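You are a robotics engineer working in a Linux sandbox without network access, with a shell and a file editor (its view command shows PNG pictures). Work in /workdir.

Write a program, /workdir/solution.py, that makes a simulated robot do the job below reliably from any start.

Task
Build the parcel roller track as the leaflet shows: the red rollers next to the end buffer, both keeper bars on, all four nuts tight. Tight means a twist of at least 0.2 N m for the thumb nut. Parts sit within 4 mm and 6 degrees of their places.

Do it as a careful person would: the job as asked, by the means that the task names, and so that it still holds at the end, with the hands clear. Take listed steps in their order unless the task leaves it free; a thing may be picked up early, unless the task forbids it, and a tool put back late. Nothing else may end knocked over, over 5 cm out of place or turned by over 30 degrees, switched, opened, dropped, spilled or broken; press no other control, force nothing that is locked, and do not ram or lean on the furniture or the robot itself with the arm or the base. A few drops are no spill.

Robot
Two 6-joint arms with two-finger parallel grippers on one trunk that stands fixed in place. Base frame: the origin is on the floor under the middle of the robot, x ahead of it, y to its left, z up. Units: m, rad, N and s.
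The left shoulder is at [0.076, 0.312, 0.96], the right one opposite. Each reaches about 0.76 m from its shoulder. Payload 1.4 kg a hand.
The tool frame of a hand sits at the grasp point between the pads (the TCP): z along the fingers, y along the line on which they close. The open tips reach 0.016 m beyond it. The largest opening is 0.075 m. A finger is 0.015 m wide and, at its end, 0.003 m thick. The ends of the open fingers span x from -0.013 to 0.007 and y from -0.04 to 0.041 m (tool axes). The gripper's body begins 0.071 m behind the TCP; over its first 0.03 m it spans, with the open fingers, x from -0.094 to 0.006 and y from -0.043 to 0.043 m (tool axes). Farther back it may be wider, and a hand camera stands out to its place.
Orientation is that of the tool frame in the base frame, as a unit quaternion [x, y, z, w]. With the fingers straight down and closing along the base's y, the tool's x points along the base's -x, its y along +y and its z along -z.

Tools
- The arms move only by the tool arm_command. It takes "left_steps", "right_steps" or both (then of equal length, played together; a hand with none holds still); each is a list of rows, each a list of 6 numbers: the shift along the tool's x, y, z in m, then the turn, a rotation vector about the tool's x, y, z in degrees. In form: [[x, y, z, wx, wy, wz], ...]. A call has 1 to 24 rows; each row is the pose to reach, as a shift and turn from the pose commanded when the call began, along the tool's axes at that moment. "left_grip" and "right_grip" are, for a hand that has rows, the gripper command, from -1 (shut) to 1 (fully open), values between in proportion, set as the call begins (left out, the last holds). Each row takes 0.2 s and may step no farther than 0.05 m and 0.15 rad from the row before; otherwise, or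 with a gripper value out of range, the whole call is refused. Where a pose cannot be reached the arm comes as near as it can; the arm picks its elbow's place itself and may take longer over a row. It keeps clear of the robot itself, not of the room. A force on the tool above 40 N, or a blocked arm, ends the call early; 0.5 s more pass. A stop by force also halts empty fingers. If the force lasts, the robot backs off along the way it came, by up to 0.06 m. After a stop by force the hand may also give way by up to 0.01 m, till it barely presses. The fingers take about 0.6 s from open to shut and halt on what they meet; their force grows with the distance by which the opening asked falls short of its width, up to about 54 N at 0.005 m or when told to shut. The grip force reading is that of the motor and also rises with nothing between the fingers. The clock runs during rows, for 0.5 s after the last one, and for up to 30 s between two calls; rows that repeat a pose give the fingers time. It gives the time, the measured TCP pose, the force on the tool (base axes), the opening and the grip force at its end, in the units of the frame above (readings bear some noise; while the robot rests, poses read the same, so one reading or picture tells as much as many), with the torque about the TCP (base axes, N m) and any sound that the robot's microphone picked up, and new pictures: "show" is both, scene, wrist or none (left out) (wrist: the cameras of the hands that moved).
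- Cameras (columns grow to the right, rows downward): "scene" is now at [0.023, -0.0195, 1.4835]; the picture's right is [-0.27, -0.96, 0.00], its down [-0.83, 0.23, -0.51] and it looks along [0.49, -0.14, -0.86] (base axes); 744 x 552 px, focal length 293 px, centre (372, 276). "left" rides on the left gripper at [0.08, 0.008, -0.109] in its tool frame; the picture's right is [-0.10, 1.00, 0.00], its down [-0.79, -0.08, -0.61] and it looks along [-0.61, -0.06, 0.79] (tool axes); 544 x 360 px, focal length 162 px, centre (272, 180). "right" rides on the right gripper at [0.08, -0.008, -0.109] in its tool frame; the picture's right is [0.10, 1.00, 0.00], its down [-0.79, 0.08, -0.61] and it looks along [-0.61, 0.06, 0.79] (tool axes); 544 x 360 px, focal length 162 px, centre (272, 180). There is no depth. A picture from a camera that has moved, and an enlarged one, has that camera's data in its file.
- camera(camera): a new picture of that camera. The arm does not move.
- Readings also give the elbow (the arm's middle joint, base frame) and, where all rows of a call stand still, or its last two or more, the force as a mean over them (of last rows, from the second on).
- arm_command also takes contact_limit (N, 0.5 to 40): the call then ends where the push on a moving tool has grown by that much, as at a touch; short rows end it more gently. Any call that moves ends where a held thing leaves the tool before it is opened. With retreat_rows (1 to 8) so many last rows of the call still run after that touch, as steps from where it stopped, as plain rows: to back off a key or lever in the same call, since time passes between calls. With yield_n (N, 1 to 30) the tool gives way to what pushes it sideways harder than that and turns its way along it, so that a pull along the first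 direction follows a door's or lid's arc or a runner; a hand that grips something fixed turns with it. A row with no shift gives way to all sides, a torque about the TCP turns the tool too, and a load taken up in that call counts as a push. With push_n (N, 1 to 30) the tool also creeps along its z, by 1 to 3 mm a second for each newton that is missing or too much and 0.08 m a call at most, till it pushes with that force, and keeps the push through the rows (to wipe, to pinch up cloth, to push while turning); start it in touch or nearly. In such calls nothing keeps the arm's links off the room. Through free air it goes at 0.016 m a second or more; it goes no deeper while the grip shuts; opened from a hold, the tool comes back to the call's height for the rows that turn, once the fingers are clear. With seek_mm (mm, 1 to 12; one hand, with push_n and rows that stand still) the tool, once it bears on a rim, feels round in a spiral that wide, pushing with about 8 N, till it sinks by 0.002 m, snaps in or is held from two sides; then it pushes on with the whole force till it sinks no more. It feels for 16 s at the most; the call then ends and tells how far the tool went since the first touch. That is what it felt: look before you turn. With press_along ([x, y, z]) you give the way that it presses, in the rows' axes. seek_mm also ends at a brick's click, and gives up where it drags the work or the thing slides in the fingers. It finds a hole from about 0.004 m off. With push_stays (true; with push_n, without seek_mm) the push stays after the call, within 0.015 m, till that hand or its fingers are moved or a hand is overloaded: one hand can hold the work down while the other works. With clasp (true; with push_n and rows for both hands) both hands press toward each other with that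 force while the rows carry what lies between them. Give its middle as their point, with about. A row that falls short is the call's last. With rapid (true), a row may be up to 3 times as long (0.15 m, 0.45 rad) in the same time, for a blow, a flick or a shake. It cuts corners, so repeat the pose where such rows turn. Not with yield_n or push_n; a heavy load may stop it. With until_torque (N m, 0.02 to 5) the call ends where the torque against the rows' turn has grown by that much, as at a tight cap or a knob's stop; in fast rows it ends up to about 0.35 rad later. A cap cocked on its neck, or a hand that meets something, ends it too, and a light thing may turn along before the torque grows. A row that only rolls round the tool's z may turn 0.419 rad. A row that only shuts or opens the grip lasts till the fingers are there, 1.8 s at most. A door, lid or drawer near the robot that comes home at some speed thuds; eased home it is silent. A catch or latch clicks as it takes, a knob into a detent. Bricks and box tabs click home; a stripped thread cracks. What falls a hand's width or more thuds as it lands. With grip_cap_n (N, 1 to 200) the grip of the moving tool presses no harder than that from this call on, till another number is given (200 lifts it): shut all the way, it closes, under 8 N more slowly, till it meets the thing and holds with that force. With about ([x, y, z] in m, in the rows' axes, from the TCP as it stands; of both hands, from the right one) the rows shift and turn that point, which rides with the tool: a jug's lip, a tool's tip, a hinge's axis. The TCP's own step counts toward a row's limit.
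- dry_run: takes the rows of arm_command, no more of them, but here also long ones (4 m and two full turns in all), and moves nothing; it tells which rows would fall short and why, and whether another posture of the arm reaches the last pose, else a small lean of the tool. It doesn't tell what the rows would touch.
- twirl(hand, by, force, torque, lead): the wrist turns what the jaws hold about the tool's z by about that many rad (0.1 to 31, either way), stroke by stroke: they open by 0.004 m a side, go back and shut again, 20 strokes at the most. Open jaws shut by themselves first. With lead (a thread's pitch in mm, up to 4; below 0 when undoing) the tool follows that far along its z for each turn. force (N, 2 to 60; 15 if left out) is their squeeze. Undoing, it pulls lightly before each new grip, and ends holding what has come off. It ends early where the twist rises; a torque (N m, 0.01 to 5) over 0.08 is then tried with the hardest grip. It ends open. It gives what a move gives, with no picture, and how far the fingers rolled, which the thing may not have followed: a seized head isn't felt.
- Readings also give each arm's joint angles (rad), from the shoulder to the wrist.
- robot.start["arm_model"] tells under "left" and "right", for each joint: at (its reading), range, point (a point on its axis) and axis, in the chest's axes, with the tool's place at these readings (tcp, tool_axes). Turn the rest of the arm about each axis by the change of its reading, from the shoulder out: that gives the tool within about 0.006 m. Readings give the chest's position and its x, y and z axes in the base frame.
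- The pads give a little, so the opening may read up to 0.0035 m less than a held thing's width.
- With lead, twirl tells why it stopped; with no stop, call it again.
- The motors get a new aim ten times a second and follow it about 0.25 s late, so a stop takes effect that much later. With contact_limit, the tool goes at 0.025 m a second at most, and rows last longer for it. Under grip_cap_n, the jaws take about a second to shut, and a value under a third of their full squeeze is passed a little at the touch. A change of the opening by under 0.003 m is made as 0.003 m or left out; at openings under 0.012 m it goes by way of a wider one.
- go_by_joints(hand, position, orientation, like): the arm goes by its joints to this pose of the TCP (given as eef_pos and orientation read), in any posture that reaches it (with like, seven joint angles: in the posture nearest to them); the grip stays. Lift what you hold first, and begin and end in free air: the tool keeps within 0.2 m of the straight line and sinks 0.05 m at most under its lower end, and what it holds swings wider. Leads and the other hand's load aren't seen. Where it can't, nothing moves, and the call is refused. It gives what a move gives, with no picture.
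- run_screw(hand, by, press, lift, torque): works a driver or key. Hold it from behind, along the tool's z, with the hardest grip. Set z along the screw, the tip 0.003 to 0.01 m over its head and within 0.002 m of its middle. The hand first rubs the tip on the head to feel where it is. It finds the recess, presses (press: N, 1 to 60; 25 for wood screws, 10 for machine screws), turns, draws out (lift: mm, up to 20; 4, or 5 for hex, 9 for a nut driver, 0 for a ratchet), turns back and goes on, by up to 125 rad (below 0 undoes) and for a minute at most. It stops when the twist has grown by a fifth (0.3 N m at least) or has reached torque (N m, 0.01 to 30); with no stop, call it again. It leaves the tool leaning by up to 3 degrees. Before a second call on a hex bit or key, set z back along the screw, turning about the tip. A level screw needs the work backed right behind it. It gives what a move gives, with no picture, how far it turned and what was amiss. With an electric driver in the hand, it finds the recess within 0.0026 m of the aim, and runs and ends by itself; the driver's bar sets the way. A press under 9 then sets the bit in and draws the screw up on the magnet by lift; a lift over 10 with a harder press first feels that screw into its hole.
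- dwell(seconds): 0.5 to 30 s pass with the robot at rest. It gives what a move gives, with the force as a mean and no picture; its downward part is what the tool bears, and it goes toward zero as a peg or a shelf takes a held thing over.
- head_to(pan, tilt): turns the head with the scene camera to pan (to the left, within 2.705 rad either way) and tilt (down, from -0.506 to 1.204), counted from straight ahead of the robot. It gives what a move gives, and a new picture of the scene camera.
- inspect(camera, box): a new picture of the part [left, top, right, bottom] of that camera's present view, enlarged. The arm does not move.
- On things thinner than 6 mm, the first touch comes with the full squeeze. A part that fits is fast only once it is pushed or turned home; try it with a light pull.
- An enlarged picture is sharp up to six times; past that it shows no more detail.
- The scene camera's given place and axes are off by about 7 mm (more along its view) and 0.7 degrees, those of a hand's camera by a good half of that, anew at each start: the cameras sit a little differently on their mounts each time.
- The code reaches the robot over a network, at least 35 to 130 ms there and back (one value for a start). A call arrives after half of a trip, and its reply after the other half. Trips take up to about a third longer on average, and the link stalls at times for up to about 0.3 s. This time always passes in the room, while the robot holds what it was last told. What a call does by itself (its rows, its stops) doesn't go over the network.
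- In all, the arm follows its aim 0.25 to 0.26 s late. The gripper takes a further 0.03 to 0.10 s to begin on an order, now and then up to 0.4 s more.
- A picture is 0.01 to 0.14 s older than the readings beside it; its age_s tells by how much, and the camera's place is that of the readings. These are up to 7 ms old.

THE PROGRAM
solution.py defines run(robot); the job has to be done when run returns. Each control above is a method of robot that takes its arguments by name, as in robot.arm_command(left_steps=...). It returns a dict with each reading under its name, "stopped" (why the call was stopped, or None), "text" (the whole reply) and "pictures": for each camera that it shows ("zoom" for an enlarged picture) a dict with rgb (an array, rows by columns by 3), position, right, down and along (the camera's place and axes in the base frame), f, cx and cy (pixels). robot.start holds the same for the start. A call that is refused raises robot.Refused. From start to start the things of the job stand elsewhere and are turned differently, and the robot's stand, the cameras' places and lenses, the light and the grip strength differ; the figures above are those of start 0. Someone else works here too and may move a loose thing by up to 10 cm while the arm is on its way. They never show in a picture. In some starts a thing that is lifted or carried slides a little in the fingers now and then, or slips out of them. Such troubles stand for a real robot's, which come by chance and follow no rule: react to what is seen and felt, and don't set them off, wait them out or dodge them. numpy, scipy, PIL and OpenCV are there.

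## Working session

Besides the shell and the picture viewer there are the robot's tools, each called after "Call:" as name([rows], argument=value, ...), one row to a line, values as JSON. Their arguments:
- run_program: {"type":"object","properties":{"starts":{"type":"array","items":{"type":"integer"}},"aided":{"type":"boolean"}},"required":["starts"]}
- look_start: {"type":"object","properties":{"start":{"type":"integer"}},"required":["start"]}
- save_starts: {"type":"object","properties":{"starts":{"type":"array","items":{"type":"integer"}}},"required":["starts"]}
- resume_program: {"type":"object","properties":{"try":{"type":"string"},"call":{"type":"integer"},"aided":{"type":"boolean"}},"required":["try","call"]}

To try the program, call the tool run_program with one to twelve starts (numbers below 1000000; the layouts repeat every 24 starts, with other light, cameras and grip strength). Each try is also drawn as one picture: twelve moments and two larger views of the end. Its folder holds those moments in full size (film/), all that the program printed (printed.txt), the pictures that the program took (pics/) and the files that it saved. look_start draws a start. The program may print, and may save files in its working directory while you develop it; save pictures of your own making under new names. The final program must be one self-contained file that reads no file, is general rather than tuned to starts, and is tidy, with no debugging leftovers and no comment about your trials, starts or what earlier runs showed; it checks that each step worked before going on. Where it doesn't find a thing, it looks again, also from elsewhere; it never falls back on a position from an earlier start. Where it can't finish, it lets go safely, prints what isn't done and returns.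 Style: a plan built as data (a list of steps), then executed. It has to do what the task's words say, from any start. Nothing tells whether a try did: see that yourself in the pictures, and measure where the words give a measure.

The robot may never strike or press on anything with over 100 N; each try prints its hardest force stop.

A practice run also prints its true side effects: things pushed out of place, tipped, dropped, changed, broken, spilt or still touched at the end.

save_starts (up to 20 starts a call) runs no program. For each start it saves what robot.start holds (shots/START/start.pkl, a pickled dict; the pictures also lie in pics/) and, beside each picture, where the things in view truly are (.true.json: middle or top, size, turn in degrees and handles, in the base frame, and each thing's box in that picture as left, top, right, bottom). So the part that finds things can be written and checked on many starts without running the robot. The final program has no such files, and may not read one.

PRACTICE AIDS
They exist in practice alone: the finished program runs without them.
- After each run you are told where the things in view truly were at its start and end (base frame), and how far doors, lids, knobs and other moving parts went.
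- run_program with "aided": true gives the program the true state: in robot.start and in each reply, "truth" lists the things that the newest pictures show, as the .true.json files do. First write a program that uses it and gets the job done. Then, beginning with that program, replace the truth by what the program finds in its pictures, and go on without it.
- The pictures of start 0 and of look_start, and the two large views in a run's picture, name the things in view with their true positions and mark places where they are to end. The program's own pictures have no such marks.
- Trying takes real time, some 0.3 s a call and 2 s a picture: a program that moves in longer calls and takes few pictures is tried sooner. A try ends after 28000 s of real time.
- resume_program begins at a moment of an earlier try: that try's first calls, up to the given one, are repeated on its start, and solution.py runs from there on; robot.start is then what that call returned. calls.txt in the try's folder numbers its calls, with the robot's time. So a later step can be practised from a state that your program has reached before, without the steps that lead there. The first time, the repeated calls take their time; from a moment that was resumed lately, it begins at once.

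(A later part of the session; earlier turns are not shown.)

```bash
cd /workdir/runs; for s in 27 29 31 33 34 35; do echo "== $s"; grep -n "take nut\|TROUBLE\|survey\|STOP\|SOUND\|let go nut \[" 024_start$s/trace.txt | grep -v "torque\|twist" | sed 's/frame([^)]*) //; s/rack([^)]*) //g; s/| load.*//' | cut -d: -f2- | cut -c1-230 | head -22; done
```

```text
== 27
   3    3.0 survey missing [] bar(0.355 -0.101 0.748 88) bar(0.411 -0.077 0.748 93) buffer(0.684 -0.257 0.765 138) nut(0.340 -0.446 0.749 121) nut(0.384 -0.351 0.749 130) nut(0.408 0.247 0.749 31) nut(0.351 0.157 0.749 6) 
 159  216.3 take nut(0.384 -0.351 0.749 130) right tilt 10
 171  231.8   let go nut [  1.0  -0.4  -1.5  -0.1  -0.3   0.3] F [ 0.6 -0.1  0.9]
 174  234.1 TROUBLE the nut is not where it was (5 of 63 edge points)
 178  238.6 survey missing ['nut'] bar(0.411 -0.077 0.748 93) bar(0.355 -0.101 0.748 88) buffer(0.684 -0.257 0.765 138) nut(0.340 -0.446 0.749 121) nut(0.408 0.247 0.749 31) nut(0.351 0.157 0.749 6) 
 229  303.5 TROUBLE the hands do not reach a keeper bar or its place
 235  312.8 survey missing ['nut'] bar(0.355 -0.101 0.748 88) buffer(0.685 -0.256 0.765 138) nut(0.340 -0.446 0.749 121) nut(0.408 0.247 0.749 31) nut(0.351 0.157 0.749 6) 
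 235  312.8 TROUBLE the hands do not reach a keeper bar or its place
 236  312.8 survey missing ['nut'] bar(0.355 -0.101 0.748 88) buffer(0.685 -0.256 0.765 138) nut(0.340 -0.446 0.749 121) nut(0.408 0.247 0.749 31) nut(0.351 0.157 0.749 6) 
 236  312.8 TROUBLE the hands do not reach a keeper bar or its place
 237  312.8 survey missing ['nut'] bar(0.355 -0.101 0.748 88) buffer(0.685 -0.256 0.765 138) nut(0.340 -0.446 0.749 121) nut(0.408 0.247 0.749 31) nut(0.351 0.157 0.749 6) 
 237  312.8 TROUBLE the hands do not reach a keeper bar or its place
 238  312.8 survey missing ['nut'] bar(0.355 -0.101 0.748 88) buffer(0.685 -0.256 0.765 138) nut(0.340 -0.446 0.749 121) nut(0.408 0.247 0.749 31) nut(0.351 0.157 0.749 6) 
 238  312.8 TROUBLE the hands do not reach a keeper bar or its place
== 29
   3    4.0 survey missing [] bar(0.414 -0.112 0.747 91) bar(0.356 -0.121 0.747 87) buffer(0.661 -0.241 0.764 178) nut(0.367 -0.417 0.748 130) nut(0.376 -0.364 0.748 137) nut(0.369 0.176 0.748 7) nut(0.367 0.110 0.748 4) 
 163  216.3 take nut(0.376 -0.364 0.748 137) right tilt 10
 173  229.4   let go nut [ -0.4   0.5  -2.7   0.1  -0.2   0.1] F [ 0.9 -0.1  0.4]
 176  231.6 TROUBLE the nut is not where it was (9 of 56 edge points)
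 180  235.9 survey missing [] bar(0.414 -0.112 0.747 91) bar(0.356 -0.122 0.747 87) buffer(0.661 -0.241 0.764 178) nut(0.367 -0.417 0.748 130) nut(0.402 -0.456 0.748 130) nut(0.367 0.110 0.748 4) nut(0.369 0.176 0.748 7) 
 248  333.9 take nut(0.369 0.176 0.748 7) left tilt 10
 335  535.7 take nut(0.367 -0.418 0.748 130) right tilt 10
 432  744.9 take nut(0.367 0.110 0.748 4) left tilt 35
 529  972.6 take nut(0.402 -0.458 0.748 130) right tilt 10
 685 1239.6 survey missing [] 
== 31
   3    3.1 survey missing [] bar(0.401 -0.095 0.748 89) bar(0.350 -0.070 0.748 89) buffer(0.708 -0.321 0.765 175) nut(0.349 -0.412 0.749 122) nut(0.406 -0.343 0.749 131) nut(0.399 0.202 0.749 8) nut(0.412 0.142 0.749 6) 
 159  222.1 take nut(0.406 -0.343 0.749 131) right tilt 10
 171  236.9   let go nut [ -1.1   0.3  -3.3   0.2   0.4   0.1] F [-0.4 -0.7  1.2]
 247  349.8 take nut(0.400 0.201 0.749 8) left tilt 10
 337  552.9 take nut(0.347 -0.411 0.749 122) right tilt 10
 340  559.0 TROUBLE the nut is not where it was (3 of 62 edge points)
 344  563.8 survey missing [] buffer(0.708 -0.321 0.765 175) nut(0.364 -0.326 0.749 138) nut(0.403 -0.377 0.749 144) nut(0.412 0.142 0.749 6) 
 344  563.8 take nut(0.403 -0.377 0.749 144) right tilt 10
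 431  764.4 take nut(0.412 0.142 0.749 6) left tilt 35
 564 1019.1 take nut(0.365 -0.325 0.749 138) right tilt 20
 701 1293.1 survey missing [] 
== 33
   3    4.0 survey missing [] bar(0.346 -0.219 0.748 93) bar(0.402 -0.201 0.748 88) buffer(0.677 -0.311 0.765 177) nut(0.406 -0.443 0.749 130) nut(0.413 -0.560 0.749 133) nut(0.439 0.053 0.749 2) nut(0.348 0.114 0.749 4) 
 187  254.9 take nut(0.407 -0.443 0.749 130) right tilt 10
 190  264.6 TROUBLE the nut is not where it was (2 of 61 edge points)
 194  269.4 survey missing [] bar(0.402 -0.201 0.748 88) buffer(0.677 -0.311 0.765 177) nut(0.351 -0.413 0.749 123) nut(0.413 -0.560 0.749 133) nut(0.439 0.053 0.749 2) nut(0.348 0.114 0.749 4) 
 194  269.4 take nut(0.351 -0.413 0.749 123) right tilt 10
 207  288.1   let go nut [ -0.6   0.1  -2.9   0.1  -0.0  -0.1] F [-0.5  0.6  0.6]
 210  290.4 TROUBLE the nut is not where it was (5 of 58 edge points)
 214  295.0 survey missing [] bar(0.402 -0.202 0.748 88) buffer(0.677 -0.311 0.765 177) nut(0.360 -0.479 0.749 129) nut(0.413 -0.560 0.749 133) nut(0.439 0.053 0.749 2) nut(0.348 0.114 0.749 180) 
 315  415.5 take nut(0.360 -0.479 0.749 129) right tilt 10
 404  629.4 take nut(0.413 -0.560 0.749 133) right tilt 10
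 494  848.3 take nut(0.348 0.114 0.749 180) right tilt 30
 526  883.3 TROUBLE the nut is not where it was (6 of 63 edge points)
 530  890.9 survey missing ['nut'] buffer(0.677 -0.311 0.765 177) nut(0.439 0.053 0.749 2) 
 530  890.9 take nut(0.439 0.053 0.749 2) right tilt 35
 647 1146.4 TROUBLE the right hand reaches no nut
 649 1150.6 survey missing ['nut'] buffer(0.677 -0.311 0.765 177) 
 649 1150.6 TROUBLE the right hand reaches no nut
 650 1150.6 survey missing ['nut'] buffer(0.677 -0.311 0.765 177) 
 650 1150.6 TROUBLE the right hand reaches no nut
 651 1150.6 survey missing [] buffer(0.677 -0.311 0.765 177) nut(0.831 -0.272 0.749 160) 
 651 1150.6 TROUBLE the right hand reaches no nut
 652 1150.6 survey missing ['nut'] buffer(0.677 -0.311 0.765 177) 
== 34
   3    4.4 survey missing [] bar(0.410 -0.007 0.748 92) bar(0.351 0.035 0.748 90) buffer(0.688 -0.170 0.765 -145) nut(0.408 0.314 0.749 48) nut(0.365 -0.260 0.749 144) nut(0.429 -0.253 0.749 142) nut(0.336 0.275 0.749 90) 
 157  208.4 take nut(0.429 -0.253 0.749 142) right tilt 30
 169  222.2   let go nut [ -0.4   0.3  -3.0  -0.0  -0.2  -0.0] F [-0.3 -0.5  0.6]
 172  224.4 TROUBLE the nut is not where it was (3 of 54 edge points)
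 176  229.1 survey missing [] bar(0.410 -0.007 0.748 92) bar(0.351 0.035 0.748 90) buffer(0.688 -0.171 0.765 -145) nut(0.408 0.314 0.749 42) nut(0.419 -0.280 0.749 169) nut(0.365 -0.260 0.749 147) nut(0.336 0.275 0.749 90) 
 258  325.9 take nut(0.336 0.274 0.749 90) left tilt 10
 355  541.7 take nut(0.365 -0.259 0.749 147) right tilt 10
 460  748.0 take nut(0.408 0.314 0.749 42) left tilt 35
 564  972.0 take nut(0.419 -0.279 0.749 169) right tilt 30
 710 1240.0 survey missing [] 
== 35
   3    2.9 survey missing [] bar(0.461 -0.042 0.748 94) bar(0.392 -0.043 0.748 91) buffer(0.747 -0.213 0.765 -161) nut(0.363 -0.290 0.749 141) nut(0.381 0.260 0.749 48) nut(0.426 -0.280 0.749 148) nut(0.433 0.239 0.749 32) 
 180  240.9 take nut(0.426 -0.281 0.749 148) right tilt 10
 196  263.2   let go nut [  0.5  -0.4  -2.2  -0.1  -0.1  -0.0] F [-0.4  0.5  0.7]
 199  265.4 TROUBLE the nut is not where it was (9 of 57 edge points)
 203  270.2 survey missing [] bar(0.461 -0.042 0.748 94) buffer(0.747 -0.213 0.765 -161) nut(0.364 -0.290 0.749 141) nut(0.421 -0.324 0.749 150) nut(0.381 0.260 0.749 48) nut(0.433 0.239 0.749 32) 
 293  375.2 take nut(0.382 0.259 0.749 48) left tilt 10
 414  605.7 take nut(0.365 -0.290 0.749 141) right tilt 10
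 510  817.0 take nut(0.433 0.240 0.749 32) left tilt 35
 639 1064.7 take nut(0.421 -0.324 0.749 150) right tilt 20
 777 1338.5 survey missing [] 
```

```bash
cd /workdir/dev && ls && wc -l p*.py && cat p8_moves.py
```

```text
an1.pkl
an1.py
an2.py
base0.py
builds
cal1.py
cal2.pkl
cal2.py
cal3.py
cal4.pkl
cal4.py
col.py
colours.pkl
dry.py
e0.py
e1.py
e10.py
e11.py
e12.py
e13.py
e14.py
e15.py
e2.py
e3.py
e4.py
e5.py
e6.py
e7.py
e8.py
e9.py
ed.py
kin0.py
lib.py
looks.py
looks_all.pkl
mk.sh
models0.py
mont.py
old
p1_geom.py
p2_shape.py
p3_parts.py
p4_see.py
p5_arm.py
p6_robot.py
p7_scene.py
p8_moves.py
p9_job.py
pa_run.py
reg.py
replay.py
rp.py
sim.py
t_a.py
t_b.py
t_c.py
t_d.py
t_e.py
t_f.py
t_g.py
t_h.py
t_i.py
t_j.py
t_k.py
t_l.py
t_m.py
t_n.py
t_o.py
t_p.py
t_plan.py
t_q.py
t_survey.py
worlds.pkl
x0.py
   70 p1_geom.py
  159 p2_shape.py
  111 p3_parts.py
  246 p4_see.py
   60 p5_arm.py
  160 p6_robot.py
  306 p7_scene.py
  265 p8_moves.py
  427 p9_job.py
   47 pa_run.py
 1851 total


# ---------------------------------------------------------------- moves among the parts

EMPTY = 0.008       # an opening that none of the parts leaves


class Trouble(Exception):
    """A step did not go as planned."""


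def unstopped(reason):
    if reason:
        raise Trouble(f"a move was {reason}")


def way_out(T):
    """The steepest way up in which the pads slide along what is between them."""
    return unit(EZ - T[:3, 1] * T[2, 1])


class Worker:
    """Reaching, taking and letting go, each checked by the readings or a picture."""

    CARRY = 0.115       # height of the TCP over the table on the way

    def __init__(self, robot):
        self.body = Body(robot)
        self.scene = Scene(self.body)
        self.hands = self.body.hands

    def held(self, hand):
        return next((part for part in self.scene.parts if hand in part.grips), None)

    def nearest_hand(self, point):
        return min(self.hands, key=lambda hand: length(hand.chain.base - point))

    def lifted(self, T, height=CARRY):
        return shifted(T, EZ * max(0.0, self.scene.table.p[2] + height - T[2, 3]))

    def aloft(self, hand, T):
        """T raised until the hand and its load pass over all the parts."""
        part = self.held(hand)
        hang = T[2, 3] - apply(T @ inv(part.grips[hand]), part.shape.points)[:, 2].min() if part else 0
        return self.lifted(T, max(self.CARRY, self.CARRY - 0.023 + hang))

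    def clearance(self, T, opening, but=()):
        """How far a hand at T stays from the table and the parts."""
        skin = apply(T, hand_skin(opening))
        berth = np.r_[np.zeros(len(skin) - len(GRIPPER_SKIN)), np.full(len(GRIPPER_SKIN), 6 * MM)]
        room = (skin[:, 2] - berth).min() - self.scene.table.p[2]
        for part in self.scene.parts:
            if part not in but and not part.grips:
                points = apply(inv(part.T), skin)
                near = np.all((points > part.shape.low - 0.012) & (points < part.shape.high + 0.012), 1)
                room = min(room, (part.shape.distance(points[near]) - berth[near]).min(initial=1))
        return room

    def ease(self, hand, T, opening, but=()):
        """How easy it is to work at T: 0 with room all round, less as reach or clearance get tight, or None."""
        reach = min(hand.room(T), hand.room(self.lifted(T)) + 0.004)
        clear = self.clearance(T, opening, but) if reach > 0.006 else 0
        if clear < 0.5 * MM:
            return None
        return 4 * min(0, reach / 0.03 - 1) + 4 * min(0, clear / (4 * MM) - 1)

    def move(self, ways, **options):
        """Takes the hands through lists of true poses."""
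        unstopped(self.body.move({hand: [hand.reading_for(T) for T in way] for hand, way in ways.items()}, **options))

    def travel(self, goals, **options):
        """Up, across and down to the goals. Hands that have none get out of the way first."""
        self.park([hand for hand in self.hands if hand not in goals])
        self.move({hand: [self.aloft(hand, hand.T), self.aloft(hand, T), T] for hand, T in goals.items()}, **options)
        for hand in goals:
            if not hand.aim_known or length(gap(hand.aim, hand.read)[:3]) > 0.012:
                hand.aim, hand.aim_known = hand.read, True

    def park(self, hands):
        homes = {hand: pose((0.25, 0.47 * hand.outward, self.scene.table.p[2] + 0.25),
                            tool_turn(0.5 * hand.outward, 0.2)) for hand in hands}
        homes = {hand: T for hand, T in homes.items() if length(gap(hand.T, T) * (1, 1, 1, 0.1, 0.1, 0.1)) > 0.04}
        if homes:
            self.move({hand: [self.lifted(hand.T), self.lifted(shifted(hand.T, -0.04 * EX), 0.15), T]
                       for hand, T in homes.items()}, speed=0.22)

    def step_to(self, goals, speed=0.05, **options):
        """Moves the aims by what the hands lack to their goals."""
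        ways = {hand: [nudged(hand.aim, gap(hand.read, hand.reading_for(T)))] for hand, T in goals.items()}
        unstopped(self.body.move(ways, speed=speed, **options))

    def settle(self, goals, within, tries=4):
        """Corrects until the hands are at their goals, within the given shifts and turns in the base's axes."""
        for _ in range(tries):
            off = {hand: T for hand, T in goals.items() if np.any(np.abs(gap(hand.T, T)) > within)}
            if not off:
                return True
            self.step_to(off)
        return False

    def grip(self, hands, opening):
        self.body.play({hand: [hand.aim] for hand in hands}, opening=opening)

    def see(self, hands, *parts, zoom_on=None):
        """Looks with the hands' cameras, and makes sure that the parts are where they were thought to be."""
        self.scene.look(hands, zoom_on)
        for part in parts:
            witnesses = [part] + [bar for bar in self.scene.all("bar") if bar.parent is part and bar.sought > 50]
            if any(hand.opening < EMPTY for hand in part.grips):
                raise Trouble(f"the {part.kind} has slipped out of the fingers")
            if part.shape and max(witness.share for witness in witnesses) < (0.35 if part.grips else 0.5):
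                raise Trouble(f"the {part.kind} is not where it was ({part.seen} of {part.sought} edge points)")

    def take(self, part, grasps, opening, width, hover, askew=0.0):
        """Takes a part; grasps gives each hand's pose in the part's axes. Askew, it may stay that much wider."""
        hands = list(grasps)

        def goals(back=0.0):
            return {hand: shifted(part.T @ G, back * way_out(part.T @ G)) for hand, G in grasps.items()}

        if not all(hand.calibrated for hand in hands):
            self.travel({hand: self.lifted(T) for hand, T in goals(hover).items()}, opening=opening)
            self.see(hands, part)
            self.move({hand: [T] for hand, T in goals(hover).items()})
        else:
            self.travel(goals(hover), opening=opening)
        self.see(hands, part)
        self.settle(goals(hover), doubt((2, 2, 6), 1.5), 2)
        self.step_to(goals())
        self.settle(goals(), doubt((2.5, 2.5, 2), 1.5), 2)
        if any(length(hand.p - T[:3, 3]) > 6 * MM for hand, T in goals().items()):
            raise Trouble(f"the fingers do not get down round the {part.kind}")
        self.grip(hands, 0)
        if any(not width - 5 * MM < hand.opening < width + askew + 3 * MM for hand in hands):
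            raise Trouble(f"the fingers did not shut on the {part.kind}")
        part.origin, part.seat = (part.parent, part.local), None
        part.put(part.T, hands[0])
        part.hold(hands)
        for hand, G in part.grips.items():
            G[:3, 3] += G[:3, 1] * (G[:3, 1] @ (grasps[hand] - G)[:3, 3])
        part.follow()

    def goals(self, part, holder, seat, height):
        """The hands' poses that have the part which they grip at a height over its seat."""
        return {hand: shifted(holder.T @ seat @ G, EZ * height) for hand, G in part.grips.items()}

    def bring_over(self, part, holder, seat, height):
        hands = list(part.grips)
        self.move({hand: [shifted(hand.T, 0.03 * EZ)] for hand in hands}, speed=0.08)
        self.travel(self.goals(part, holder, seat, height))
        self.see(hands, part, holder)

    def misses(self, part, seat):
        """How far the hands are from holding the part in its seat on the frame: sideways and upward."""
        misses = np.array([hand.p - T[:3, 3] for hand, T in self.goals(part, self.scene.frame, seat, 0.0).items()])
        return np.linalg.norm(misses[:, :2], axis=1).max(), misses[:, 2].max()

    def onto_pins(self, part, seat, depth):
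        """Lowers a part until its holes have caught the studs or pins, whose tips it meets that high over its seat.

        A single camera is least sure along its line of sight, so later tries aim a little nearer and farther.
        """
        frame, hands = self.scene.frame, list(part.grips)

        def lower(height):
            self.step_to(self.goals(part, frame, aim, depth + height))
            return self.misses(part, aim)

        self.bring_over(part, frame, seat, depth + 0.016)
        sight = unit(hands[0].camera.T[:3, 2] * (1, 1, 0)) @ frame.T[:3, :3] * (len(hands) == 1)
        for attempt, aside in enumerate((0, 0, 0, 2, -2, 0, 3.5, -3.5, 0, 0)):
            aim = shifted(seat, sight * aside * MM)
            lower(0.008)
            self.see(hands, part, frame, zoom_on=part if len(hands) == 1 else None)
            if lower(0.003)[0] < (1.5 + attempt / 4) * MM:
                sunk = depth - lower(-0.008)[1]
                if sunk > 0.0035 or sunk > 0.001 and depth - lower(-0.008)[1] > 0.0035:
                    part.origin = None
                    return
            self.move({hand: [T] for hand, T in self.goals(part, frame, aim, depth + 0.02).items()}, speed=0.05)
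        raise Trouble(f"the {part.kind} does not go onto its pins")

    def slide_down(self, part, seat):
        """Works a part down its pins, level and with a small shake, since it can catch on the way."""
        frame, hands, rows = self.scene.frame, list(part.grips), np.arange(1, 25)
        shake = np.c_[4 * np.sin(rows * 2 * np.pi / 5), 3 * np.sin(rows * 2 * np.pi / 12.5), 0 * rows] * MM
        shake *= np.minimum(1, (24 - rows) / 5)[:, None]
        height = self.misses(part, seat)[1]
        for _ in range(8):
            goals = self.goals(part, frame, seat, max(-0.003, height - 0.014))
            steps = {hand: gap(hand.read, hand.reading_for(T)) for hand, T in goals.items()}
            unstopped(self.body.play({hand: [shifted(nudged(hand.aim, step * min(1, k / 14)), v)
                                             for k, v in zip(rows, shake)] for hand, step in steps.items()}))
            before, height = height, self.misses(part, seat)[1]
            if height < 0.003:
                return
            if before - height < 0.003:
                self.move({hand: [T] for hand, T in self.goals(part, frame, seat, height + 0.006).items()}, speed=0.05)
                self.see(hands, part, frame)
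                height = self.misses(part, seat)[1]
        raise Trouble(f"the {part.kind} sticks on its pins")

    def set_down(self, part, holder, place):
        """Lays a part on the table, on the rollers or into a roller's slot."""
        self.bring_over(part, holder, place, 0.028)
        self.settle(self.goals(part, holder, place, 0.028), doubt((2, 2, 8), 1), 2)
        self.step_to(self.goals(part, holder, place, 0.012))
        self.settle(self.goals(part, holder, place, 0.012), doubt((1.5, 1, 3), 0.6), 3)
        self.step_to(self.goals(part, holder, place, -0.003))
        self.let_go(part, holder, place)

    def let_go(self, part, holder, place=None, back=0.04):
        """Opens the fingers and draws them back. The part is then at the place, or else where they held it."""
        hands = list(part.grips)
        part.follow()
        part.put(part.T if place is None else holder.T @ place, holder)
        part.hold([])
        self.grip(hands, hands[0].last_open)
        self.withdraw(hands, back)

    def withdraw(self, hands, back):
        self.move({hand: [shifted(hand.T, back * way_out(hand.T))] for hand in hands}, speed=0.08)

    def free_place(self, part, allowed=lambda spot: True):
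        """The nearest free place on the table where the hands can stand the part that they hold."""
        scene = self.scene
        spots = apply(scene.table.T, SPOTS[::2, ::2].reshape(-1, 3))
        spots = sorted(spots[scene.room_at(spots) > 0.035], key=lambda spot: length(spot - part.p))
        for spot, eighth in product(filter(allowed, spots), (0, 1, -1, 2, -2, 3, -3, 4)):
            place = flat_pose([*spot[:2], -part.shape.low[2]], yaw_of(part.T) + eighth * np.pi / 4)
            if scene.room_at(apply(place, part.shape.points[::10])).min() > 0.02:
                eases = [self.ease(hand, T, hand.last_open) for hand, T in self.goals(part, scene.table, place, 0.0).items()]
                if None not in eases and min(eases) > -0.5:
                    return place
        raise Trouble(f"there is no free place for the {part.kind}")

    def put_back(self, part):
        """Lays a part where it came from, or on a free place if that is out of reach."""
        holder, place = part.origin
        if any(hand.room(T) < 0.006 for hand, T in self.goals(part, holder, place, 0.028).items()):
            holder, place = self.scene.table, self.free_place(part)
        self.set_down(part, holder, place)

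    def lower_to_touch(self, hands):
        for hand in hands:
            lowest = self.scene.table.p[2] + 0.02
            self.body.move({hand: [shifted(hand.read, EZ * min(0.0, lowest - hand.p[2]))]}, contact_limit=8)

    def free_hands(self):
        """Puts down what the hands still hold, and opens and lifts them."""
        for part in [part for part in self.scene.parts if part.grips]:
            holding = [hand for hand in part.grips if hand.opening > EMPTY]
            try:
                if len(holding) == len(part.grips):
                    self.put_back(part) if part.origin else self.let_go(part, self.scene.frame)
            except Trouble as trouble:
                print(f"  while putting the {part.kind} down: {trouble}")
            if part.grips:
                self.lower_to_touch([hand for hand in part.grips if hand.opening > EMPTY])
                self.grip(list(part.grips), holding[0].last_open if holding else Hand.WIDEST / 2)
                self.scene.remove(part)
        for hand in self.hands:
            if hand.p[2] < self.scene.table.p[2] + self.CARRY - 0.01 or hand.opening < EMPTY:
                self.grip([hand], hand.last_open)
                self.withdraw([hand], 0.04)
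```

```bash
cd /workdir/dev && cat p9_job.py pa_run.py
```

```text
# ---------------------------------------------------------------- the steps of the job

ROLLER_WIDTH, ROLLER_OPENING = 0.0282, 0.039
BAR_WIDTH, BAR_OPENING = 0.016, 0.027
NUT_WIDTH, NUT_OPENING = 0.0266, 0.04
BUFFER_WIDTH, BUFFER_OPENING = 0.022, 0.04
PITCH = 0.001
TWIST = 0.42        # N m beyond the arm's own friction: twice what the leaflet asks
BAR_LEANS = (0, 10, 20, 25, 30, 35)
BUFFER_LEANS = (0, 10, -10, 20, -20)
BUFFER_SEATS = [BUFFER_SEAT @ flat_pose((0, 0, 0), yaw) for yaw in (0, np.pi)]


def bar_grasp(hand, T, lean):
    """The grasp by the hole on the hand's side of a bar that lies at T, with the camera beyond the bar's end."""
    end = hand.outward * np.sign(T[1, 0])
    return pose(np.array([end * (BAR_HOLE + lean / 8), 0, 12]) * MM, tool_turn(np.pi * (end > 0), lean * DEG))


def nut_grasp(p, yaw, lean):
    """The hand's pose round an upright nut whose middle is at p."""
    return flat_pose(p, yaw) @ pose(np.array([-lean / 6, 0, 13.5]) * MM, tool_turn(0, lean * DEG))


def buffer_grasp(side, tip, lean, along):
    """A grasp across the buffer's thickness with the fingers tipped towards its +x, and the opening that it needs."""
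    if tip < 0:
        G, opening = buffer_grasp(side, -tip, lean, along)
        return flat_pose((0, 0, 0), np.pi) @ G, opening
    tilt, gap_mm = turn(-EY * tip * DEG), 9
    cos, _, sin = across = tilt @ EX
    R = tilt @ tool_turn(side * np.pi / 2, lean * DEG)
    lowest = -20 + (gap_mm + 3) * sin + 6 * abs(np.sin(lean * DEG))
    near_tip = np.array([-11, along, max(lowest, 25 - (30 + 22 * sin) / cos)])
    width = ((11, 0, 25) - near_tip) @ across
    return pose((near_tip + across * width / 2 - 16 * R[:, 2]) * MM, R), (width + 2 * gap_mm) * MM


def one_of(parts, name):
    if not parts:
        raise Trouble(f"no loose {name} is in sight")
    return parts[0]


def standing_out(part, seat):
    """How far the part's highest corner is above where it is with the part in its seat."""
    corners = np.array(list(product(*zip(part.shape.low, part.shape.high))))
    return apply(part.local, corners)[:, 2].max() - apply(seat, corners)[:, 2].max()


class Job(Worker):
    """The steps. Each starts from what the scene shows, so it can be tried again, and does nothing if it is done."""

    def __init__(self, robot):
        super().__init__(robot)
        self.tight = set()

    def find_parts(self):
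        self.park(self.hands)
        self.scene.survey()
        if not self.scene.frame:
            raise Trouble("the frame is not in sight")

    def check(self):
        self.find_parts()
        scene = self.scene
        kinds = ["steel"] * 6 + ["red"] * 2 + ["bar"] * 2 + ["nut"] * 4 + ["buffer"]
        parts = [scene.at(scene.frame, seat) for seat in ROLLER_SEATS + BAR_SEATS + NUT_SEATS + [BUFFER_SEAT]]
        wrong = [kind for kind, part in zip(kinds, parts) if not part or part.kind != kind]
        if wrong:
            raise Trouble(f"not seen in place: {', '.join(wrong)}")

    def roller_move(self, hand, roller, holder, seat, start=None):
        """The easiest way for a hand to move a roller into a seat: (ease, grasp, seat as turned for it), or None."""
        start = roller.T if start is None else start
        toward = np.sign(start[:3, 1] @ (hand.chain.base - start[:3, 3]))
        target = holder.T @ seat
        target = target @ flat_pose((0, 0, 0), np.pi * (np.sign(target[:3, 1] @ (hand.chain.base - target[:3, 3])) != toward))
        best = None
        for offset in (0, 15, 30):
            for lean in (20, 10, 0, 30, 37):
                base = -abs(lean - 15) / 25 - offset / 20
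                if best and base <= best[0]:
                    continue
                G = pose(np.array([0, toward * offset, 6]) * MM, tool_turn(-toward * np.pi / 2, lean * DEG))
                ends = [self.easiest_spin(hand, T, G, roller) for T in (start, target)]
                if all(ends) and (not best or base + ends[0][0] + ends[1][0] > best[0]):
                    best = base + ends[0][0] + ends[1][0], ends[0][1] @ G, inv(holder.T) @ target @ ends[1][1] @ inv(ends[0][1])
        return best

    def easiest_spin(self, hand, T, G, roller):
        """A roller may be held from any side: the easiest turn of the grasp G about its axis."""
        best = None
        for angle in (0, 10, -10, 20, -20, 30, -30):
            if not best or -abs(angle) / 15 > best[0]:
                spin = pose(R=turn(EY * angle * DEG))
                ease = self.ease(hand, T @ spin @ G, ROLLER_OPENING, [roller])
                if ease is not None and (not best or ease - abs(angle) / 15 > best[0]):
                    best = ease - abs(angle) / 15, spin
        return best

    def carry_roller(self, hand, roller, holder, seat, move):
        _, grasp, turned_seat = move
        self.take(roller, {hand: grasp}, ROLLER_OPENING, ROLLER_WIDTH, 0.035)
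        self.set_down(roller, holder, turned_seat)
        roller.local = roller.seat = seat
        self.see([hand], roller)

    def deliver(self, rollers, holder, seat):
        """Brings one of the rollers into a seat, by way of a free slot of the frame if one hand cannot do it."""
        scene = self.scene
        for group in rollers:
            options = [(move, hand, roller) for roller in group for hand in self.hands
                       if (move := self.roller_move(hand, roller, holder, seat))]
            if options:
                move, hand, roller = max(options, key=lambda option: option[0][0])
                return self.carry_roller(hand, roller, holder, seat, move)
        options = []
        for roller in [roller for group in rollers for roller in group]:
            for stop in (stop for stop in ROLLER_SEATS if stop is not seat and not scene.at(scene.frame, stop)):
                for first, second in (self.hands, self.hands[::-1]):
                    there = self.roller_move(first, roller, scene.frame, stop)
                    onward = there and self.roller_move(second, roller, holder, seat, scene.frame.T @ stop)
                    if onward:
                        options.append((there[0] + onward[0], first, roller, stop, there))
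        if not options:
            raise Trouble("no hand reaches both a roller and its slot")
        ease, hand, roller, stop, move = max(options, key=lambda option: option[0])
        self.carry_roller(hand, roller, scene.frame, stop, move)
        self.deliver([[roller]], holder, seat)

    def spare(self, kind):
        """The rollers of a kind that are not yet in a slot of their own: those at the buffer's end, and the others."""
        frame = self.scene.frame
        placed = [self.scene.at(frame, seat) for seat in (ROLLER_SEATS[6:] if kind == "red" else ROLLER_SEATS[:6])]
        loose = [roller for roller in self.scene.all(kind) if roller not in placed]
        return [[roller for roller in loose if ((inv(frame.T) @ roller.T)[0, 3] > 0.1) == end] for end in (True, False)]

    def roller(self, kind, slot):
        frame, seat = self.scene.frame, ROLLER_SEATS[slot]
        if not self.scene.at(frame, seat):
            self.deliver(self.spare(kind), frame, seat)

    def gather_reds(self):
        """Moves the red rollers to the rack at the buffer's end, while there are slots free to hand them over in."""
        scene = self.scene
        rack = max(scene.all("rack"), key=lambda rack: (inv(scene.frame.T) @ rack.T)[0, 3])
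        for roller in self.spare("red")[1]:
            self.deliver([[roller]], rack, next(seat for seat in RACK_SEATS if not scene.at(rack, seat)))

    def bar_seats(self):
        """The seats of the bars: on the near rail and on the far one."""
        return sorted(BAR_SEATS, key=lambda seat: (self.scene.frame.T @ seat)[0, 3])

    def loose_bars(self):
        """The bars that are not on their studs: the one next to the frame first, one on the rollers last."""
        frame = self.scene.frame
        loose = [bar for bar in self.scene.all("bar") if not self.scene.on_studs(bar)]
        return sorted(loose, key=lambda bar: (bar.parent is frame, length(bar.p - frame.p)))

    def bar_hold(self, bar, place, tip):
        """The easiest hold by a bar's holes, with the hands tipped about its length, that also serves at the place.

        Gives (ease, the tip as a pose, grasps, opening), or None.
        """
        roll = pose(R=turn(EX * tip * DEG))
        opening = BAR_OPENING + BAR_WIDTH * abs(np.sin(tip * DEG))
        total, grasps = -abs(tip) / 4, {}
        for hand in self.hands:
            options = []
            for lean in BAR_LEANS:
                G = bar_grasp(hand, bar.T, lean)
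                eases = [self.ease(hand, bar.T @ roll @ G, opening, [bar]), self.ease(hand, place @ G, BAR_OPENING, [bar])]
                if None not in eases:
                    options.append((sum(eases) - abs(lean - 20) / 30, roll @ G))
            if not options:
                return None
            ease, grasps[hand] = max(options, key=lambda option: option[0])
            total += ease
        return total, roll, grasps, opening

    def take_bar(self, bar, seat):
        """Takes a bar in both hands. Gives the seat, turned end for end if the bar lies the other way round."""
        frame = self.scene.frame
        seat = seat @ flat_pose((0, 0, 0), np.pi * (bar.T[:3, 0] @ frame.T[:3, 0] < 0))
        tips = (0,) if self.scene.on_studs(bar) else (0, 8, -8, 16, -16, 24, -24)
        holds = [hold for tip in tips if (hold := self.bar_hold(bar, frame.T @ seat, tip))]
        if not holds:
            raise Trouble("the hands do not reach a keeper bar or its place")
        _, roll, grasps, opening = max(holds, key=lambda hold: hold[0])
        self.take(bar, grasps, opening, BAR_WIDTH, 0.03, askew=opening - BAR_OPENING)
        bar.put(bar.T @ roll)       # the pads turn it square to themselves
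        bar.hold(self.hands)
        for hand in self.hands:
            hand.last_open = BAR_OPENING
        return seat

    def pull_needed(self):
        """How far the frame has to come towards the robot for the hands to work at its far rail."""
        place = self.scene.frame.T @ self.bar_seats()[1] @ pose(EZ * 0.035)
        for pull in np.arange(0, 0.2, 0.005):
            T = shifted(place, -pull * EX)
            if all(max(hand.room(T @ bar_grasp(hand, T, lean)) for lean in BAR_LEANS) > 0.02 for hand in self.hands):
                return pull
        raise Trouble("the frame's far rail cannot be brought within reach")

    def clear_front(self):
        """Moves what lies where the frame has to be pulled: the second bar onto the rollers, nuts to the side."""
        scene, frame, pull = self.scene, self.scene.frame, self.pull_needed()
        near, far = self.bar_seats()

        def berth(points):
            points = np.concatenate([points + (step, 0, 0.01) for step in np.linspace(0, pull, 12)])
            return frame.shape.distance(apply(inv(frame.T), points)).min() if pull else np.inf

        for bar in self.loose_bars()[not scene.at(frame, near):]:
            if bar.parent is scene.table and berth(apply(bar.T, bar.shape.points)) < 0.024:
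                seat = self.take_bar(bar, on_frame(np.mean(STUDS), 25 * np.sign(near[1, 3]), AXLE_Z + 14.1 + 8))
                self.set_down(bar, frame, seat)
                self.see(self.hands, bar)
        for nut in self.loose_nuts():
            if berth(nut.p[None]) < 0.032:
                hand = self.nearest_hand(nut.p)
                self.take_nut(hand, (10, 20, 30), [nut])
                self.set_down(nut, scene.table, self.free_place(nut, lambda spot: berth(spot[None]) > 0.045))
                self.see([hand], nut)

    def bar(self, which):
        frame, seat = self.scene.frame, self.bar_seats()[which == "far"]
        bar = self.scene.at(frame, seat)
        if bar and bar.seat is not None:
            return
        if bar:
            seat = self.take_bar(bar, seat)
            bar.origin = None
        else:
            bar = one_of(self.loose_bars(), "keeper bar")
            seat = self.take_bar(bar, seat)
            self.onto_pins(bar, seat, (STUD_TOP - RAIL_TOP) * MM)
        self.slide_down(bar, seat)
        self.let_go(bar, frame, seat)
        self.see(self.hands, bar)
        if standing_out(bar, seat) > 2.5 * MM:
            raise Trouble("a keeper bar is not down on its rail")
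        bar.seat = seat

    def pull_frame(self):
        """Draws the frame nearer by the bar on its near studs, until the far studs are within reach."""
        frame, pull = self.scene.frame, self.pull_needed()
        if pull > 0.005 and not self.scene.at(frame, self.bar_seats()[1]):
            bar = self.scene.at(frame, self.bar_seats()[0])
            seat = self.take_bar(bar, self.bar_seats()[0])
            goals, bar.origin = self.goals(bar, frame, seat, 0.0), None
            for _ in range(25):
                left = {hand: (hand.p - T[:3, 3])[0] + pull + 0.003 for hand, T in goals.items()}
                if max(left.values()) < 0.004:
                    break
                ahead = max(0.0, np.mean(list(left.values())) - 0.015)
                self.step_to({hand: shifted(T, (ahead - pull - 0.003) * EX) for hand, T in goals.items()}, speed=0.04)
            self.body.move({hand: [hand.read] for hand in self.hands}, speed=0.05)
            bar.follow()
            moved = bar.T @ inv(seat)
            frame.put(flat_pose([*moved[:2, 3], frame.p[2]], yaw_of(moved)))
            self.let_go(bar, frame, seat)
            bar.seat = seat
            self.see(self.hands, frame, bar)

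    def stroke_range(self, hand, place, lean):
        """The longest run of yaws in which a hand can work at a nut's place: its lowest and its highest."""
        yaws = np.arange(-150, 151, 5) * DEG
        ok = [min(hand.room(nut_grasp(place + EZ * rise, yaw, lean)) for rise in (0, 0.03)) > 0.014 for yaw in yaws]
        runs = np.flatnonzero(np.diff(np.r_[0, ok, 0])).reshape(-1, 2)
        return yaws[max(runs, key=np.ptp) - (0, 1)] if len(runs) else np.zeros(2)

    def nut_work(self, seat):
        """The hand for a nut's seat, its lean, and the yaws at which its strokes begin and end."""
        place = (self.scene.frame.T @ seat)[:3, 3]
        hand = self.nearest_hand(place)
        ranges = {lean: self.stroke_range(hand, place, lean) for lean in (10, 20, 30, 35)}
        lean = max(ranges, key=lambda lean: min(np.ptp(ranges[lean]), 190 * DEG) - lean * DEG / 2)
        half = min(np.ptp(ranges[lean]), 180 * DEG) / 2
        if half < 15 * DEG:
            raise Trouble("a stud is out of reach")
        return hand, lean, ranges[lean].mean() + half, ranges[lean].mean() - half

    def loose_nuts(self):
        return [nut for nut in self.scene.all("nut") if nut.parent is self.scene.table]

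    def take_nut(self, hand, leans, nuts):
        options = []
        for nut, lean, yaw in product(nuts, leans, np.arange(-135, 136, 15) * DEG):
            T = nut_grasp(nut.p, yaw, lean)
            ease = self.ease(hand, T, NUT_OPENING, [nut])
            if ease is not None:
                options.append((ease - abs(yaw) / 2 - 5 * length(nut.p - hand.chain.base), nut, T))
        if not options:
            raise Trouble(f"the {hand.side} hand reaches no nut")
        ease, nut, T = max(options, key=lambda option: option[0])
        self.take(nut, {hand: inv(nut.T) @ T}, NUT_OPENING, NUT_WIDTH, 0.03)
        return nut

    def nut(self, index):
        frame, seat = self.scene.frame, NUT_SEATS[index]
        nut = self.scene.at(frame, seat)
        if nut and index in self.tight:
            return
        self.tight.discard(index)
        hand, lean, begin, end = self.nut_work(seat)
        if nut:
            self.travel({hand: nut_grasp(nut.p + 0.03 * EZ, begin, lean)}, opening=NUT_OPENING)
        else:
            nut = self.take_nut(hand, [lean], self.loose_nuts())
            spin = begin - yaw_of(frame.T @ seat @ nut.grips[hand] @ pose(R=DOWN))
            self.onto_pins(nut, seat @ flat_pose((0, 0, 0), spin), (STUD_TOP - RAIL_TOP - 16) * MM)
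            self.let_go(nut, frame, back=0.002)
            nut.local, nut.seat = shifted(seat, EZ * (nut.local - seat)[2, 3]), seat
        self.screw_down(hand, nut, seat, lean, begin, end)
        self.tight.add(index)
        self.withdraw([hand], 0.035)

    def screw_down(self, hand, nut, seat, lean, begin, end):
        """Turns a nut stroke by stroke until it sits on the bar and stands a firm twist."""
        def arc(first, last, rise=0.0):
            yaws = np.linspace(first, last, int(abs(last - first) / 0.27) + 2)[1:]
            return [hand.reading_for(nut_grasp(nut.p + rise * EZ, yaw, lean)) for yaw in yaws]

        def yaw():
            return yaw_of(hand.T @ pose(R=DOWN))

        def height():
            return (nut.local - seat)[2, 3]

        free, turned, snug = [0.1], 0.0, False
        for stroke in range(80):
            if stroke < 2 or stroke % 4 == 0 or snug:
                self.see([hand], nut, zoom_on=nut if snug else None)
            self.settle({hand: nut_grasp(nut.p, begin, lean)}, doubt((2.5, 2.5, 1.5), 2), 3)
            start = hand.aim
            self.grip([hand], 0)
            if abs(hand.opening - NUT_WIDTH) > 0.004:
                raise Trouble("the fingers did not shut on the nut")
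            tight = snug and self.twist(hand, nut, np.median(free) + TWIST)
            snug = not tight and bool(self.body.move({hand: arc(yaw(), end, -0.001)}, until_torque=0.2))
            free += [] if snug else [hand.torque[2]]
            self.grip([hand], NUT_OPENING)
            if tight:
                return
            turned += begin - yaw()
            sunk = np.clip(PITCH * (begin - yaw()) / (2 * np.pi), 0, max(height(), 0))
            nut.local = shifted(nut.local, -sunk * EZ)
            if turned > 2 * np.pi * 10:
                break
            if stroke < 1:
                self.see([hand], nut)
            self.body.move({hand: arc(yaw(), begin, 0.002)[:-1] + [shifted(start, -sunk * EZ)]})
        raise Trouble("a nut does not get tight")

    def twist(self, hand, nut, torque):
        """Turns a nut on in small steps. Tells whether the twist reached that torque."""
        for _ in range(7):
            centre = apply(hand.aim @ inv(hand.T), nut.p)
            self.body.play({hand: [pose(centre, turn(-EZ * 5 * DEG)) @ pose(-centre) @ hand.aim]})
            if hand.torque[2] > torque:
                return True
        return False

    def buffer_hold(self, buffer, leans, to_seat):
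        """The easiest way to take the standing buffer: (ease, hand, grasp, opening, tip), or None."""
        best = None
        for tip, lean, along, side, hand in product(range(0, 60, 4), leans, (0, -15, 15), (-1, 1), self.hands):
            base = -tip / 8 - abs(lean) / 12 - abs(along) / 25
            if best and base <= best[0]:
                continue
            tip *= np.sign(buffer.T[:3, 0] @ (buffer.p - hand.chain.base))
            G, opening = buffer_grasp(side, tip, lean, along)
            T, upright = buffer.T @ G, pose(R=turn(EY * tip * DEG)) @ G
            ease = self.ease(hand, T, opening, [buffer])
            if ease is None or self.ease(hand, shifted(T, 0.05 * way_out(T)), opening) is None:
                continue
            if to_seat:
                ends = [self.ease(hand, self.scene.frame.T @ seat @ upright, BUFFER_OPENING, [buffer]) for seat in BUFFER_SEATS]
                ease += max((end for end in ends if end is not None), default=-np.inf)
            if base + ease > (best[0] if best else -np.inf):
                best = base + ease, hand, G, opening, tip
        return best

    def take_buffer(self, buffer, hold):
        """Takes the buffer, with the fingers tipped as far as the reach needs. The pads then turn it towards their plane."""
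        if not hold:
            raise Trouble("no hand reaches the end buffer")
        _, hand, G, opening, tip = hold
        self.take(buffer, {hand: G}, opening, BUFFER_WIDTH, 0.05, askew=opening - BUFFER_OPENING)
        way = np.sign(tip) or 1
        rest = way * np.clip((hand.opening + 0.001 - BUFFER_WIDTH) / 0.02, 0, abs(tip) * DEG)
        edge, across = np.array([11 * way, 0, 25]) * MM, way * turn(-EY * tip * DEG) @ EX
        onto_pad = across * (hand.opening / 2 - across @ (edge - buffer.grips[hand][:3, 3]))
        buffer.put(buffer.T @ pose(edge + onto_pad, turn(EY * (rest - tip * DEG))) @ pose(-edge))
        buffer.hold([hand])
        hand.last_open = BUFFER_OPENING
        self.withdraw([hand], 0.05)
        self.see([hand], buffer, zoom_on=buffer)
        return hand

    def fetch_buffer(self, buffer):
        """Takes the buffer in a grip that suits its pins. If it stands too far off for that, brings it nearer first."""
        hold = self.buffer_hold(buffer, BUFFER_LEANS, True)
        if not hold:
            hand = self.take_buffer(buffer, self.buffer_hold(buffer, (*BUFFER_LEANS, 35, -35, 50), False))
            base = self.nearest_hand((self.scene.frame.T @ BUFFER_SEAT)[:3, 3]).chain.base
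            place = self.free_place(buffer, lambda spot: length((spot - base)[:2]) < 0.48)
            self.set_down(buffer, self.scene.table, place)
            self.see([hand], buffer)
            hold = self.buffer_hold(buffer, BUFFER_LEANS, True)
        return self.take_buffer(buffer, hold)

    def buffer(self):
        frame = self.scene.frame
        if not self.scene.at(frame, BUFFER_SEAT):
            buffer = one_of(self.scene.all("buffer"), "end buffer")
            hand = self.fetch_buffer(buffer)
            seat = max(BUFFER_SEATS, key=lambda seat: hand.room(frame.T @ seat @ buffer.grips[hand]))
            self.onto_pins(buffer, seat, (PIN_TOP - TIE_TOP) * MM)
            self.slide_down(buffer, seat)
            self.let_go(buffer, frame, seat, 0.045)
            self.see([hand], buffer, zoom_on=buffer)


# ---------------------------------------------------------------- the plan

PLAN = [
    ("find the parts", Job.find_parts),
    ("steel roller into slot 6", Job.roller, "steel", 5),
    ("red rollers to the buffer's end", Job.gather_reds),
    *[(f"steel roller into slot {slot + 1}", Job.roller, "steel", slot) for slot in (3, 4, 2, 1, 0)],
    *[(f"red roller into slot {slot + 1}", Job.roller, "red", slot) for slot in (6, 7)],
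    ("clear the table before the frame", Job.clear_front),
    ("near keeper bar", Job.bar, "near"),
    ("draw the frame within reach", Job.pull_frame),
    ("far keeper bar", Job.bar, "far"),
    *[(f"thumb nut {index + 1} on and tight", Job.nut, index) for index in range(4)],
    ("end buffer", Job.buffer),
    ("check the track", Job.check),
]
TRIES = 5


def carry_out(job, name, step, *arguments):
    """Tries a step, after trouble again with free hands and a new survey. Tells whether it is done."""
    for attempt in range(TRIES):
        try:
            if attempt:
                job.free_hands()
                job.find_parts()
            step(job, *arguments)
            return True
        except (Trouble, job.body.robot.Refused) as trouble:
            print(f"{name}: {trouble}")
    return False


def work(job):
    for number, entry in enumerate(PLAN):
        if not carry_out(job, *entry):
            job.free_hands()
            job.park(job.hands)
            print("Not done:", "; ".join(name for name, *_ in PLAN[number:]))
            return
    print("The track is built.")


def run(robot):
    work(Job(robot))
```

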